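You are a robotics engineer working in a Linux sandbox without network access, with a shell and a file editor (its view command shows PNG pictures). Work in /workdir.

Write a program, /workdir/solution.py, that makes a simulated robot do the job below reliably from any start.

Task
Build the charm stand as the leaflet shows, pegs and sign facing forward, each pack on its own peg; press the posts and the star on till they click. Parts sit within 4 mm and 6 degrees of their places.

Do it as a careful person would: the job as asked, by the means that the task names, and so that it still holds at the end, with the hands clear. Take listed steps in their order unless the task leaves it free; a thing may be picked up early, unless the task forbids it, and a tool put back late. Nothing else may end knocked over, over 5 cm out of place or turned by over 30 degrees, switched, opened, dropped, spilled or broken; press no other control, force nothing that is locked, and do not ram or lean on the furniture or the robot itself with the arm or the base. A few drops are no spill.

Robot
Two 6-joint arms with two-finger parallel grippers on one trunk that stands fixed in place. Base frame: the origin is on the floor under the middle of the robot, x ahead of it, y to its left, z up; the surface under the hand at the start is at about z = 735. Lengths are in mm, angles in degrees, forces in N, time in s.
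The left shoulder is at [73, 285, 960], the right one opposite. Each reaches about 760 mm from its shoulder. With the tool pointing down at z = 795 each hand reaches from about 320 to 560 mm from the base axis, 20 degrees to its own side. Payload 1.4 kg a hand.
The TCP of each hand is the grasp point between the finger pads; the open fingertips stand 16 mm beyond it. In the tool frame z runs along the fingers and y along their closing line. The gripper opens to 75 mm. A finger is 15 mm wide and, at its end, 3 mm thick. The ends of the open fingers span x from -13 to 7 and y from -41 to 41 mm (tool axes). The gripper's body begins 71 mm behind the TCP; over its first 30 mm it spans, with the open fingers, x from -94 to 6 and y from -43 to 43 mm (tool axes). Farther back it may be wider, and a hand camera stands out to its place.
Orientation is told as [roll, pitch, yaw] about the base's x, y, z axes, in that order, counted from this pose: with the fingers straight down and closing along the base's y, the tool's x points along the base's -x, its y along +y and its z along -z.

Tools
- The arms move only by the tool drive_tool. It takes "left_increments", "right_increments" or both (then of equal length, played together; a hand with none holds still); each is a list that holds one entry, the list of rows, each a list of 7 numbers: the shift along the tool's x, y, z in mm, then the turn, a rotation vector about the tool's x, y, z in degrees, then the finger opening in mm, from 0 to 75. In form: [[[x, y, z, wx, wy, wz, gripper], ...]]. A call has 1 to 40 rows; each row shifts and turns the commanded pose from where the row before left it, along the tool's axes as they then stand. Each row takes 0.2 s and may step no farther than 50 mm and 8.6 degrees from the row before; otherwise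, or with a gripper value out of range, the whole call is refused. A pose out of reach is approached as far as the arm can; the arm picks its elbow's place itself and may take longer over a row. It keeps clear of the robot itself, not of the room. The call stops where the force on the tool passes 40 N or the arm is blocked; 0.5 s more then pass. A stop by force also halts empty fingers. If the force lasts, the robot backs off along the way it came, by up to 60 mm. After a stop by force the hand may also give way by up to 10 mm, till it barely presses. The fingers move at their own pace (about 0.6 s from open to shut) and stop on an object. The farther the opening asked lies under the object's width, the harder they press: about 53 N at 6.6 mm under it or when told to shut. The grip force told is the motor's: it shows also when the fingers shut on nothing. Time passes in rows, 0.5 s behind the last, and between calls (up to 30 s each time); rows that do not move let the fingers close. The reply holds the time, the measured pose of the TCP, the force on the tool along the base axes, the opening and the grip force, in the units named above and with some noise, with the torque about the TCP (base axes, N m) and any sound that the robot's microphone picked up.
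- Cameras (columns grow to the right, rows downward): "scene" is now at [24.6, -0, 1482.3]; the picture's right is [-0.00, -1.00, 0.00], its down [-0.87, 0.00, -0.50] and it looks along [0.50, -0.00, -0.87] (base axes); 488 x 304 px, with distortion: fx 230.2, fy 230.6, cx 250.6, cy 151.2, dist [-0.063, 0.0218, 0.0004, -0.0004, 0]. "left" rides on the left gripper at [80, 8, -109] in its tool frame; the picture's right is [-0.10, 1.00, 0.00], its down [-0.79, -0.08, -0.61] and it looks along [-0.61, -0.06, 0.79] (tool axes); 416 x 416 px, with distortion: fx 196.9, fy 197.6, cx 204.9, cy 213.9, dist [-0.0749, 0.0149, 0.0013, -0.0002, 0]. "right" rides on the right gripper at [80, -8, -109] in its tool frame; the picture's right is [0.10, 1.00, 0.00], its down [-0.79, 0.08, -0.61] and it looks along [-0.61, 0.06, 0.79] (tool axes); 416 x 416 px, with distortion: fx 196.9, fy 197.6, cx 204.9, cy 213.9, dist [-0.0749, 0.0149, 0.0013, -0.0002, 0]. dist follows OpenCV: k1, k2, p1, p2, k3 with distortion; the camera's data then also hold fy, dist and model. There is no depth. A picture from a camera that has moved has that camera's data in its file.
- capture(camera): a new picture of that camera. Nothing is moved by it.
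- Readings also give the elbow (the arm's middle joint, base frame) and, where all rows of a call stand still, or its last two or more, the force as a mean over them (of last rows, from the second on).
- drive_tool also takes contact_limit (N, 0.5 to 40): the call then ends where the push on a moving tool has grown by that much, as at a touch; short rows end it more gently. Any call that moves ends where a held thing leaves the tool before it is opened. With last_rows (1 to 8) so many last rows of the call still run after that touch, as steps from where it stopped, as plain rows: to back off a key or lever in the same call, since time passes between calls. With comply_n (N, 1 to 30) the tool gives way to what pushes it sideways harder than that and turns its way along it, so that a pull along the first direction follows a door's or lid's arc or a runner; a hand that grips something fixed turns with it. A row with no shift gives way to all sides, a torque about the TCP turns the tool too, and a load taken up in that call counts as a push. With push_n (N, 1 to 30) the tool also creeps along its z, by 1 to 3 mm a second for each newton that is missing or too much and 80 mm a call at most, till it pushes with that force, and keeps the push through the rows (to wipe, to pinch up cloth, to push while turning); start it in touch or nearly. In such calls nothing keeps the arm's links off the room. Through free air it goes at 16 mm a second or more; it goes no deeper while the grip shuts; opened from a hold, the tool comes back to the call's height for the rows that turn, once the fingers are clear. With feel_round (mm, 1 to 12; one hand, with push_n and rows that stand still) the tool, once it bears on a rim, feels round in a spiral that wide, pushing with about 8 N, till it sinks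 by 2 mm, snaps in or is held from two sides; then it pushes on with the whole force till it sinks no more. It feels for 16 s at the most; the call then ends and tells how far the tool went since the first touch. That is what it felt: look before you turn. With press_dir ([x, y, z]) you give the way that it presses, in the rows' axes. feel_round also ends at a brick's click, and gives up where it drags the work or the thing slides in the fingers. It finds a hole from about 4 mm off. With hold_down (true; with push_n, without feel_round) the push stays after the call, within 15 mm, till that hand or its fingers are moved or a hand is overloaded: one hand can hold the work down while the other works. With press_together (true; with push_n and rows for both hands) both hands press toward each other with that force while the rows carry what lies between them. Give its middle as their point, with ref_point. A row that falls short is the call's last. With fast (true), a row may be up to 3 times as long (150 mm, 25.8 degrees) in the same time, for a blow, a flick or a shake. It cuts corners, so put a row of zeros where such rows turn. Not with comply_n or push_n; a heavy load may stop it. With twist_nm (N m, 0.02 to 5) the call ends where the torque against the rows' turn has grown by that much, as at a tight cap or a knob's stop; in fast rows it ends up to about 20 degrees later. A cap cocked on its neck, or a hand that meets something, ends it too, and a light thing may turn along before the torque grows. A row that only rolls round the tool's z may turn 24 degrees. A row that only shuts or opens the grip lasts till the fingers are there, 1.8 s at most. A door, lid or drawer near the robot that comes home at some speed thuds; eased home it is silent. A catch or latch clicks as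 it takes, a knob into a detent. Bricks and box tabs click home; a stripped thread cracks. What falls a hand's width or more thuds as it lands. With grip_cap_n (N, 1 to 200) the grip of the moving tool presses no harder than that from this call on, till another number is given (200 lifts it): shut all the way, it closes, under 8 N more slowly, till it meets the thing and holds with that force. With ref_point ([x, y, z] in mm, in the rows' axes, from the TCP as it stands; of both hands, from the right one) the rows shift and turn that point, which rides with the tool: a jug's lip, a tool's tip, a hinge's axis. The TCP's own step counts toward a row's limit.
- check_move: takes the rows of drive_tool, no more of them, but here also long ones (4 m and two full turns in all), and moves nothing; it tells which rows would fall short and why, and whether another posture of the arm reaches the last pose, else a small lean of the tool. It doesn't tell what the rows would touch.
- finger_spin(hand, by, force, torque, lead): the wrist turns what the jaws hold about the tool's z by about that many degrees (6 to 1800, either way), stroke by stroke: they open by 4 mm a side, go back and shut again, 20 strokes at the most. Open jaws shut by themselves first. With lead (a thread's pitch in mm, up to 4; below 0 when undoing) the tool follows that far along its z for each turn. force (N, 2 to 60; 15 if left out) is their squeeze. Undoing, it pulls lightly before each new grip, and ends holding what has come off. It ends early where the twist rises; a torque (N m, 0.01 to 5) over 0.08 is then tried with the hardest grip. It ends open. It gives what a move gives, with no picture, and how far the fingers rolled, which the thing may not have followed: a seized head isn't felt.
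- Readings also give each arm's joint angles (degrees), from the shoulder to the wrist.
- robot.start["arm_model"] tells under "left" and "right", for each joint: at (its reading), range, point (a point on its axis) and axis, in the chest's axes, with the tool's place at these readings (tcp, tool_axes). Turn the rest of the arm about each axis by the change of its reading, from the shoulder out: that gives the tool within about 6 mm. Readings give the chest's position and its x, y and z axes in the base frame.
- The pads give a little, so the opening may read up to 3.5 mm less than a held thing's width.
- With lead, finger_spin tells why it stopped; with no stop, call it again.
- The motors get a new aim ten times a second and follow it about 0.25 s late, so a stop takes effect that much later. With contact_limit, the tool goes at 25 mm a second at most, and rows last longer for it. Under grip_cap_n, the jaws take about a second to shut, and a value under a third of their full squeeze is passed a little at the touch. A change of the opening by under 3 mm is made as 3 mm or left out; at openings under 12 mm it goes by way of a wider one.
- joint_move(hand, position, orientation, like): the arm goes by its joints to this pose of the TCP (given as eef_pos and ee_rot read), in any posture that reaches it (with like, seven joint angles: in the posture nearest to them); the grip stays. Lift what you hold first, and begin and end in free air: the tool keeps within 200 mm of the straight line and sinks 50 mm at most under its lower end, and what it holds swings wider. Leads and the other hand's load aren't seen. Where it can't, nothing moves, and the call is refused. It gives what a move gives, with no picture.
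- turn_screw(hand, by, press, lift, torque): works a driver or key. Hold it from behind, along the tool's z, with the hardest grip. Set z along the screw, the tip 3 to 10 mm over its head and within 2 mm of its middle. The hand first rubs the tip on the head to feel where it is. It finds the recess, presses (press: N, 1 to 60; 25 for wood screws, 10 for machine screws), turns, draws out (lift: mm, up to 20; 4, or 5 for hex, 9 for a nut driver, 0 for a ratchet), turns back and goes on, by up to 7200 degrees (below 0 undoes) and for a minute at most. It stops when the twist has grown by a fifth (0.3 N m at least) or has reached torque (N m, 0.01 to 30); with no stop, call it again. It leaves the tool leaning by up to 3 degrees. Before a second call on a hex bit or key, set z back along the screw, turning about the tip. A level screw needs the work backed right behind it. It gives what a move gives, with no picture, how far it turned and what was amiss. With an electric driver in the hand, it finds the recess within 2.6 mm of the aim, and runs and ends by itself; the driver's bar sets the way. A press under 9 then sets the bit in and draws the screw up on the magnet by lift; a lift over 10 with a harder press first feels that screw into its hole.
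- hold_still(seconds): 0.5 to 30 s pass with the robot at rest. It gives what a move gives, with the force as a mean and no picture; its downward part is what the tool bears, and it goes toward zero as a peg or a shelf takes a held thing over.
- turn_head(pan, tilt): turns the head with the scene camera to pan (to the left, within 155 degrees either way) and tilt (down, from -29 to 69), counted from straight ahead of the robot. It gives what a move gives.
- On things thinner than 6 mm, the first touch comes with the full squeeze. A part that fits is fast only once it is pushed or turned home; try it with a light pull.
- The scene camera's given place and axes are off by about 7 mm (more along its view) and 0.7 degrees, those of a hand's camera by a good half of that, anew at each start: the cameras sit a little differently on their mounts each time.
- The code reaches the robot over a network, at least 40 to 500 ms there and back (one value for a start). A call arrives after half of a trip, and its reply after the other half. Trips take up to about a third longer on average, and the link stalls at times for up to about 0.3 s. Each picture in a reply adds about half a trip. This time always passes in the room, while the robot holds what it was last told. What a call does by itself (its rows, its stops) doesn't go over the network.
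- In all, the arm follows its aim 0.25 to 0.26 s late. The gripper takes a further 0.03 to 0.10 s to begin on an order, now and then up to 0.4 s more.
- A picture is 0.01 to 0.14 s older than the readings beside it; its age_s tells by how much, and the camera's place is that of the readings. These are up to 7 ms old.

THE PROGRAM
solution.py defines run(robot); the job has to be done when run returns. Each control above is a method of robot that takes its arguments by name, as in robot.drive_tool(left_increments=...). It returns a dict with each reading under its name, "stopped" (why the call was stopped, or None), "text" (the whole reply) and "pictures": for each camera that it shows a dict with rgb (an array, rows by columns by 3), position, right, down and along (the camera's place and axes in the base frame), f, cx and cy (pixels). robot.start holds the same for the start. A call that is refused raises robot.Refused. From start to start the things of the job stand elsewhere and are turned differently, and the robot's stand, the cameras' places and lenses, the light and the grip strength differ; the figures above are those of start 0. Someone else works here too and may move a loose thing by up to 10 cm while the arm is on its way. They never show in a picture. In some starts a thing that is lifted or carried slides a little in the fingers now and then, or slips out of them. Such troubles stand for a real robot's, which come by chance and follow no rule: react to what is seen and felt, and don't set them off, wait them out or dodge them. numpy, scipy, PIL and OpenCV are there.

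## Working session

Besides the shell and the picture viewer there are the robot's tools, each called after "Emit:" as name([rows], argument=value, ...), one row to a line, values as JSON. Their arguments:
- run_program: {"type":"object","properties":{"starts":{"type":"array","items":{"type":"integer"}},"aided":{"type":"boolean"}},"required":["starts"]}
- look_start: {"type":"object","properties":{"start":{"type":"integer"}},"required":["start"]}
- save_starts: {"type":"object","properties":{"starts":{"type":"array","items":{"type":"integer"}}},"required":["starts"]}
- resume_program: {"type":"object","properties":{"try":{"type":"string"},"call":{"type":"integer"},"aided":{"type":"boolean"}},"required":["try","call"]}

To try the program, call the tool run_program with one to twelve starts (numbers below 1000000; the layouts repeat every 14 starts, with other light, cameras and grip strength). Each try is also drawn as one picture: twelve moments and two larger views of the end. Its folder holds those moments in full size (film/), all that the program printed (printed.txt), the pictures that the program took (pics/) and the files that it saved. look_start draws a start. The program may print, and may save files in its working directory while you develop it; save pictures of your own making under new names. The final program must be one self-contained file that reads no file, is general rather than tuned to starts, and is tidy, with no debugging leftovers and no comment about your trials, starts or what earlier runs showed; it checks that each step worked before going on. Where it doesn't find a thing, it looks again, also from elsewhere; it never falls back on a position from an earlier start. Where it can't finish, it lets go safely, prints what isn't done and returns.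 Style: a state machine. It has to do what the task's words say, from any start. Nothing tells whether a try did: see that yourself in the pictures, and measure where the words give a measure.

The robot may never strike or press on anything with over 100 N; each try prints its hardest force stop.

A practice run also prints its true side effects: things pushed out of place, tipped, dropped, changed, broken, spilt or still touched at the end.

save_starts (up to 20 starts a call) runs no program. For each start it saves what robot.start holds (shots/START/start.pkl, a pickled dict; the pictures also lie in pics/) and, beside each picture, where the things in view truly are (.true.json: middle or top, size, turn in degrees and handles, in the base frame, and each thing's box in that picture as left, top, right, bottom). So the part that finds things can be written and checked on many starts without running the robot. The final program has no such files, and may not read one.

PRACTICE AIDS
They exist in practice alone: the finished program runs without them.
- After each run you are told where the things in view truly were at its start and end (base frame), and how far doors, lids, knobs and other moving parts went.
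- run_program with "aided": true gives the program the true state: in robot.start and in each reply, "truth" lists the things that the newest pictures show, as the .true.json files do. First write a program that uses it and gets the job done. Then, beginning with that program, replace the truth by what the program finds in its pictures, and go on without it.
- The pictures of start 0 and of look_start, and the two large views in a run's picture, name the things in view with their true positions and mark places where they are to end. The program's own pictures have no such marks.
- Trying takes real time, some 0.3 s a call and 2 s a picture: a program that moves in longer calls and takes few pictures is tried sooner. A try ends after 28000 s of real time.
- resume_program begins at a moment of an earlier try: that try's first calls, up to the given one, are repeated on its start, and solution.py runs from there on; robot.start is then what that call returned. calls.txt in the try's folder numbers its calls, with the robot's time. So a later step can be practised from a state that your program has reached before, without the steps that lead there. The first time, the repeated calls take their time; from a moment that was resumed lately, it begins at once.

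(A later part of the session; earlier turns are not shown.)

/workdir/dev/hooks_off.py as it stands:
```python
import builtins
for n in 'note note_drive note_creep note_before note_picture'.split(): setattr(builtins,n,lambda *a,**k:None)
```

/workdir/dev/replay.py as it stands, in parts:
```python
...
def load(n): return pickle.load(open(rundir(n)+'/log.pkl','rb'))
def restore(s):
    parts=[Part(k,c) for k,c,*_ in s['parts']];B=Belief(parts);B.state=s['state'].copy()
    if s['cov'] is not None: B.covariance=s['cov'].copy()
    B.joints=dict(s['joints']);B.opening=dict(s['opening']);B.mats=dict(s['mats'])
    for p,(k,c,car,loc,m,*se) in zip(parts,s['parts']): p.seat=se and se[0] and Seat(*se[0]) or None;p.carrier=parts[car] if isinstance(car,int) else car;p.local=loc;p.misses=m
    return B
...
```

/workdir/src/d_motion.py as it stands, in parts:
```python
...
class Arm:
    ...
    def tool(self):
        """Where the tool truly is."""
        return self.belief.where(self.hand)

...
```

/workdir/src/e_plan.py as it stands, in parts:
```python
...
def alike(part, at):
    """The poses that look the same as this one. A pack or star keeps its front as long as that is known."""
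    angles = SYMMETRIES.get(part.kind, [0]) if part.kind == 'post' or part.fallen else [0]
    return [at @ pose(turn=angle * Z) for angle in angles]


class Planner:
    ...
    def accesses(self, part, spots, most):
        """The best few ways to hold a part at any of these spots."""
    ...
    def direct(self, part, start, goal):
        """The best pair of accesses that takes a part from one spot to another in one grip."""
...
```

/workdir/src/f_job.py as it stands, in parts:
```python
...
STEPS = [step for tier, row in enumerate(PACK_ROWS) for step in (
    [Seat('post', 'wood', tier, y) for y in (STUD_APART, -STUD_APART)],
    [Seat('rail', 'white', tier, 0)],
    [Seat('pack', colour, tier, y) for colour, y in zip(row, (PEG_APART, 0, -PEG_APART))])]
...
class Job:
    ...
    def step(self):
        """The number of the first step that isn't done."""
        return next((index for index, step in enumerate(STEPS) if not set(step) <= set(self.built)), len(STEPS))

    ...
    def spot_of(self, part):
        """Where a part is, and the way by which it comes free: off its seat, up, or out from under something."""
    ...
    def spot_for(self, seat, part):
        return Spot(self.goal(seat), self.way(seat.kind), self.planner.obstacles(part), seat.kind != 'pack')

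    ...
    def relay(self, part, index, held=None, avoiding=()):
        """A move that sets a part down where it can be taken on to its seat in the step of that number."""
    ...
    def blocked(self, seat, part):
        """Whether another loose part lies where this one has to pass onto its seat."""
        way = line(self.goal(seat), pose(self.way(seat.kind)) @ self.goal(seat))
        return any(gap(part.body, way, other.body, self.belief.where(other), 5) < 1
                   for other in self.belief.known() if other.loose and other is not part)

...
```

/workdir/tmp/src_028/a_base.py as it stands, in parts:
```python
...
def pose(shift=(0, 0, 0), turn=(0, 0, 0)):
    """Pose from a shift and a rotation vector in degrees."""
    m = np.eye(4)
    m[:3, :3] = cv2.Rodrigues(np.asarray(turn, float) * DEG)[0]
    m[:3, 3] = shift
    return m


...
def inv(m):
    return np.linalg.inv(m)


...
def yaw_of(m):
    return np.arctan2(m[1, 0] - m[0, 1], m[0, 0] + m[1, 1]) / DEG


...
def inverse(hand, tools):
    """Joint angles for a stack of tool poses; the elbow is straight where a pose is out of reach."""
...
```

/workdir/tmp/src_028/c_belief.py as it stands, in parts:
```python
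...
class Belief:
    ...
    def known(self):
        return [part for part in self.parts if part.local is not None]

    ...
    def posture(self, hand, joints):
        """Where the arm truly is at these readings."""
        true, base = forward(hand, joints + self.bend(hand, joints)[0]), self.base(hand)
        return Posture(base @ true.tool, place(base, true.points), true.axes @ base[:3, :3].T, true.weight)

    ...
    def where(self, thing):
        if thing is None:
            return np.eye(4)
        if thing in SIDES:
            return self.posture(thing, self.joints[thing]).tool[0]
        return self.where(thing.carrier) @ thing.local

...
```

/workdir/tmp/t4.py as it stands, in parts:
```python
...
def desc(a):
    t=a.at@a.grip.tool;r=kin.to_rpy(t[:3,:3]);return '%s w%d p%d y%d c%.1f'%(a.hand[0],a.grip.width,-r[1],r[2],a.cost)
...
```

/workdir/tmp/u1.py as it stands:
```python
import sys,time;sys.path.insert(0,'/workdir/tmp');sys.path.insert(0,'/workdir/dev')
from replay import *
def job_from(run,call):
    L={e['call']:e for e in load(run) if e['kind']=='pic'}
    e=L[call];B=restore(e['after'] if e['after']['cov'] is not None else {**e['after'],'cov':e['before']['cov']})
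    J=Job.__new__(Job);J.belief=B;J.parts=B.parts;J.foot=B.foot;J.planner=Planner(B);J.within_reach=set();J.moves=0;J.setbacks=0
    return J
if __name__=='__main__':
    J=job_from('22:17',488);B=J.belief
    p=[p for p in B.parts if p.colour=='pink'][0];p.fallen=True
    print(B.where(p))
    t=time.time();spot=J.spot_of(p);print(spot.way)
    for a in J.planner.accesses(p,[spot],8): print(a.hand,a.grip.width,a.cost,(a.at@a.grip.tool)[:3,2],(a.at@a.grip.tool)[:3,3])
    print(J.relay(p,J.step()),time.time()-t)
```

View /workdir/runs/030_start59/film.png

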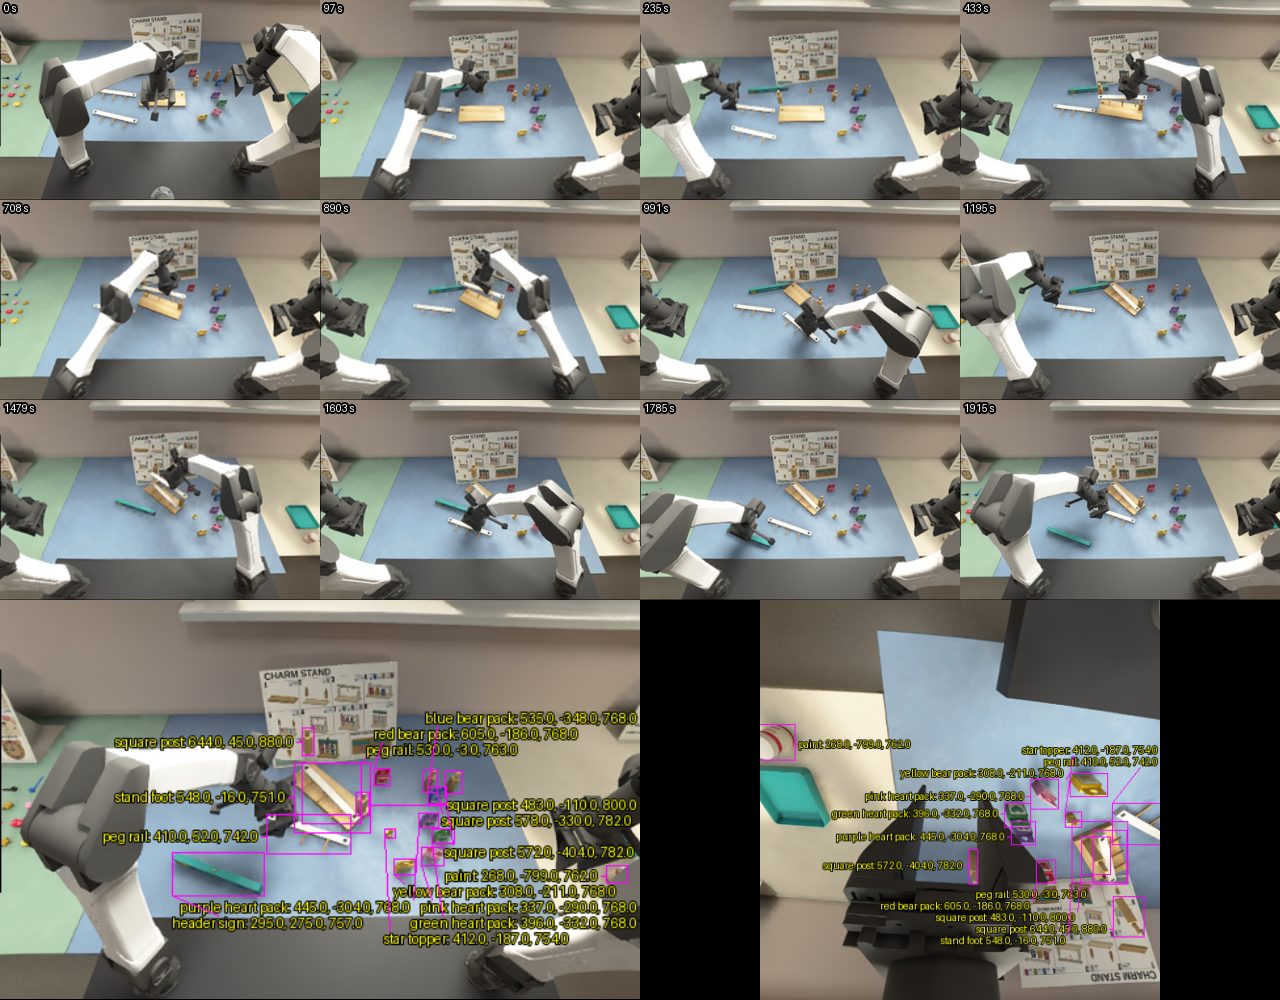

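```bash
cd /workdir && python3 - <<'E'
import sys;sys.path.insert(0,'/workdir/dev')
from replay import *
np.set_printoptions(precision=1,suppress=True)
L=load('30:59')
for e in L:
    if e['kind']=='drive' and e['call'] in(59,61,62,63):
        r=e['reply'];print(e['call'],r['time'],r['right_eef_pos'],r['right_ee_rot'],r['right_wrist_force'],r.get('heard'),r['stopped'])
        if e['call']==61: print(np.array(e['asked'][1]['right_increments'][0]))
    if e['kind']=='pic' and e['call'] in (60,64,65):
        print(e['call'],[(x['name'],x['centre'],x.get('turn')) for x in e['truth'] if x['name'] in('square post','stand foot')])
        if e['call']==60:
            B=restore(e['before']);p=[p for p in B.parts if p.carrier=='right'][0];loc=p.local;foot=B.where(B.foot);print(B.where(p)[:3,3],foot[:3,3])
last=[e for e in L if e['kind']=='drive' and e['call']==59][0]['command']
e=[e for e in L if e['kind']=='drive' and e['call']==61][0]
for r in e['asked'][1]['right_increments'][0]:
    last=last@pose(r[:3],r[3:6]);t=B.posture('right',inverse('right',last)).tool[0]
    print((inv(foot)@t@loc)[:3,3],yaw_of(inv(foot)@t@loc).round())
E
python3 dev/replay.py 30:59 "[60,64,65,69]" 1.3 2 "(0,0,416,304)"
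```

```text
59 150.1 [498.9, 36.8, 891.6] [1.0, -26.6, 65.2] [2.2, 0.8, 0.7] None None
60 [('square post', [534.0, -197.0, 782.0], None), ('square post', [504.0, 41.0, 895.0], None), ('square post', [578.0, -330.0, 782.0], None), ('square post', [572.0, -404.0, 782.0], None), ('stand foot', [433.0, 0.0, 751.0], None)]
[510.9  45.5 849.7] [436.    7.  735.1]
61 154.8 [451.4, 112.5, 873.9] [1.0, -33.1, 85.8] [-1.2, -2.7, 5.7] snap stopped in row 10 (right hand): the force on the tool passed its limit at 41 N (the readings are from after the stop); the commanded pose is now the measured one
[[ -4.4   6.7   2.8  -0.9  -0.1  -1.8   0. ]
 [ -8.8  13.3   5.6  -1.8  -0.3  -3.7   0. ]
 [-13.4  20.    8.8  -2.7  -0.5  -5.5   0. ]
 [-14.1  19.5   9.5  -2.7  -0.6  -5.5   0. ]
 [ -0.8   6.   11.3  -0.9  -0.2  -1.8   0. ]
 [  9.9  -0.   18.2   0.   -0.   -0.    0. ]
 [  9.5  -0.   17.6  -0.   -0.   -0.    0. ]
 [  4.9  -0.    9.   -0.   -0.    0.    0. ]
 [  0.    0.    0.    0.    0.    0.    0. ]
 [  0.    0.    0.    0.    0.    0.    0. ]
 [  0.    0.    0.    0.    0.    0.    0. ]]
62 156.1 [448.0, 106.4, 871.5] [1.8, -31.2, 85.1] [-4.5, -3.3, -0.4] None None
63 158.4 [449.0, 87.0, 914.4] [1.9, -30.5, 84.8] [-0.2, 0.1, -1.6] None None
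64 [('square post', [534.0, -197.0, 782.0], None), ('square post', [455.0, 112.0, 880.0], None), ('square post', [578.0, -330.0, 782.0], None), ('square post', [572.0, -404.0, 782.0], None), ('stand foot', [434.0, 0.0, 751.0], None)]
65 [('square post', [534.0, -197.0, 782.0], None), ('square post', [455.0, 112.0, 880.0], None), ('square post', [578.0, -330.0, 782.0], None), ('square post', [572.0, -404.0, 782.0], None), ('stand foot', [434.0, 0.0, 751.0], None)]
[ 71.9  45.4 114.1] 71.0
[ 63.6  60.6 113.3] 75.0
[ 49.7  82.8 111.9] 82.0
[ 34.2 104.3 110.3] 88.0
[ 28.7 111.2 100.7] 90.0
[ 28.5 111.   80. ] 90.0
[ 28.3 110.9  59.9] 90.0
[ 28.3 110.9  49.7] 90.0
[ 28.3 110.9  49.7] 90.0
[ 28.3 110.9  49.7] 90.0
[ 28.3 110.9  49.7] 90.0
```

View /workdir/tmp/a.png

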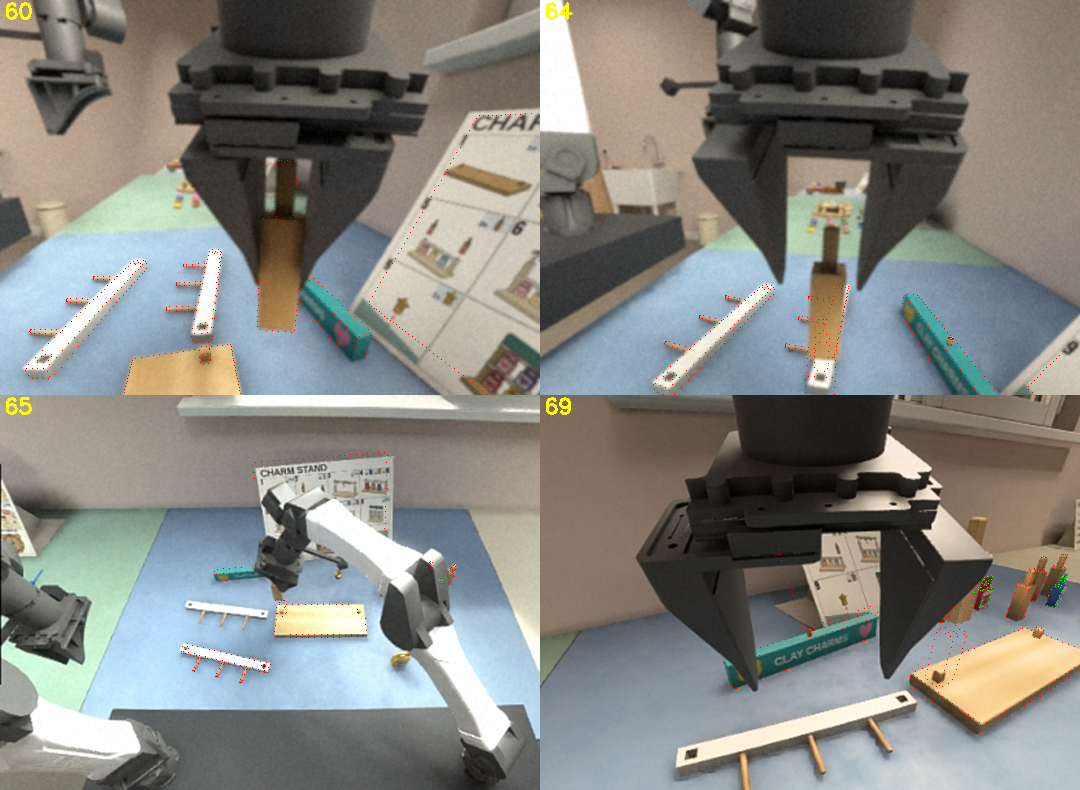

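```bash
cd /workdir && cat > tmp/w7.py <<'E'
import sys;sys.path[:0]=['/workdir/dev','/workdir/tmp']
from u1 import *
import t4
from f_job import *
np.set_printoptions(precision=1,suppress=True)
J=job_from('30:57',352);B=J.belief;J.move=None;P=J.planner
for p in B.known():
    if p.loose: print(p,B.where(p)[:3,3],round(yaw_of(B.where(p))))
print(B.where(B.foot)[:3,3],B['right','offset'],B['right','base'])
seat=STEPS[J.step()][0]
for p in B.known():
    if p.loose and p.kind=='post':
        t=time.time()
        print('takes',[t4.desc(a) for a in P.accesses(p,[J.spot_of(p)],4)])
        sp=J.spot_for(seat,p)
        print('leaves',[t4.desc(a) for a in P.accesses(p,[sp._replace(at=a) for a in alike(p,sp.at)],4)],J.blocked(seat,p))
        print(P.direct(p,J.spot_of(p),sp),time.time()-t)
        print(J.relay(p,J.step()),time.time()-t)
E
python3 tmp/w7.py; cat tmp/t4.py
```

```text
sign [582.3  76.2 734.9] 2
rail [535.2 194.8 735.1] 0
pink pack [ 300.  -305.3  735. ] 5
purple pack [ 415.7 -373.7  735.1] 5
green pack [ 382.5 -503.3  735. ] -13
post [ 577.1 -280.4  734.9] -17
post [ 577.2 -280.4  735. ] -17
star [ 465.7 -495.5  735. ] -20
[430.7 -96.6 734.9] [ 0.1  0.1  0.5  4.3 -0.1 -0.7] [16.8  3.7 -3.1 -0.  -0.   0. ]
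takes []
leaves ['l w22 p22 y-90 c0.2', 'l w22 p22 y-90 c0.2', 'l w22 p22 y-90 c0.2', 'l w22 p22 y-90 c0.2'] False
None 1.4794771671295166
None 6.394434452056885
takes []
leaves ['l w22 p22 y-90 c0.2', 'l w22 p22 y-90 c0.2', 'l w22 p22 y-90 c0.2', 'l w22 p22 y-90 c0.2'] False
None 1.2927968502044678
None 6.035678386688232
"""offline planner test on the true layouts"""
import sys;sys.path[:0]=['/workdir/src','/workdir/dev']
import hooks_off
from f_job import *
import pickle,time,vis0,kin,json
np.set_printoptions(precision=0,suppress=True,linewidth=170)
def layout(s):
    seen={}
    for k in range(s,34,14):
        for c in ['scene','left','right']:
            for t in json.load(open(f'/workdir/shots/{k}/pics/000_{c}.true.json'))['things']: seen[t['name'],tuple(t['centre'])]=t
    out=[]
    for o in vis0.truth_objs([seen[k] for k in sorted(seen)]):
        if not any(np.linalg.norm(o[1][:3,3]-p[1][:3,3])<5 for p in out): out.append(o)
    return out
def desc(a):
    t=a.at@a.grip.tool;r=kin.to_rpy(t[:3,:3]);return '%s w%d p%d y%d c%.1f'%(a.hand[0],a.grip.width,-r[1],r[2],a.cost)
class R:
    def __init__(s,k): s.start=pickle.load(open(f'/workdir/shots/{k}/start.pkl','rb'))
def mkjob(s):
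    J=Job(R(s));B=J.belief
    for h in SIDES: B.read(h,inverse(h,PARKED[h])[0],75)
    for k,M,n in layout(s):
        p=[p for p in J.parts if p.local is None and p.kind==k and (k!='pack' or p.colour in n)]
        if p: B.put(p[0],None,M,np.eye(6))
    return J
def play(J,verbose=True,routes=True,until=None):
    B=J.belief;out=[]
    while J.plan()==J.reach:
        p,seat,take,leave=J.move;h=take.hand
        if not any(take.grip is g for g in GRIPS[p.kind]):
            out.append('DRAG %s %s'%(desc(take),(leave.at-take.at)[:2,3]));at=pose(-3*Z)@leave.at
            import t5
            at2=pose((TABLE-place(at,p.body.rims)[:,2].min())*Z)@at
            if lies_flat(p,at): at2=t5.settle(J,p,at2)[0]
            B.put(p,None,at if at2 is None else at2,np.eye(6))
            if until and until(J): break
            continue
        try:
            if routes:
                B.read(other_hand(h),inverse(other_hand(h),PARKED[other_hand(h)])[0],75)
                J.planner.route(h,pose(take.back)@take.at@take.grip.tool,take.opening)
                t=pose(J.spot_of(p).way)@take.at@take.grip.tool;B.read(h,B.joints_for(h,t)[0],take.grip.width);B.put(p,h,inv(take.grip.tool),np.eye(6))
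                J.planner.route(h,J.tool_for(J.way(p.kind) if seat else LIFT),take.grip.width)
                B.read(h,B.joints_for(h,pose(leave.back)@leave.at@take.grip.tool)[0],leave.opening)
        except Setback as e:
            out.append('NOROUTE %s %s %s %s>%s'%(p,p.carrier,seat and describe(seat),desc(take),desc(leave)))
            if 'dbg' in sys.argv: pickle.dump((B.joints,),open('tmp/nr.pkl','wb'));raise
        if seat:
            B.put(p,J.foot,seat_on_foot(seat),np.eye(6));p.seat=seat
            if verbose or take.cost+leave.cost>6: out.append('%s %s>%s'%(str(p).split()[0],desc(take),desc(leave).split()[-1]))
        else:
            out.append('RELAY %s@%d %s>%s %d c%.1f'%(p,len(J.built),desc(take),leave.at[:2,3],yaw_of(leave.at),leave.cost));B.put(p,None,leave.at,np.eye(6));J.within_reach.add(p)
        if until and until(J): break
    return out
if __name__=='__main__':
  for s in eval(sys.argv[1]):
    J=mkjob(s);t0=time.time()
    if J.foot.local is None: print(s,'no foot');continue
    out=play(J,'v' in sys.argv)
    print(s,'%.0fs'%(time.time()-t0),'built',len(J.built),'missing',[str(p) for p in J.missing()],' | '.join(out),flush=True)
```

```bash
cd /workdir; wc -l src/*.py
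```

```text
   368 src/a_base.py
   292 src/b_vision.py
   465 src/c_belief.py
   197 src/d_motion.py
   388 src/e_plan.py
   849 src/f_job.py
  2559 total
```

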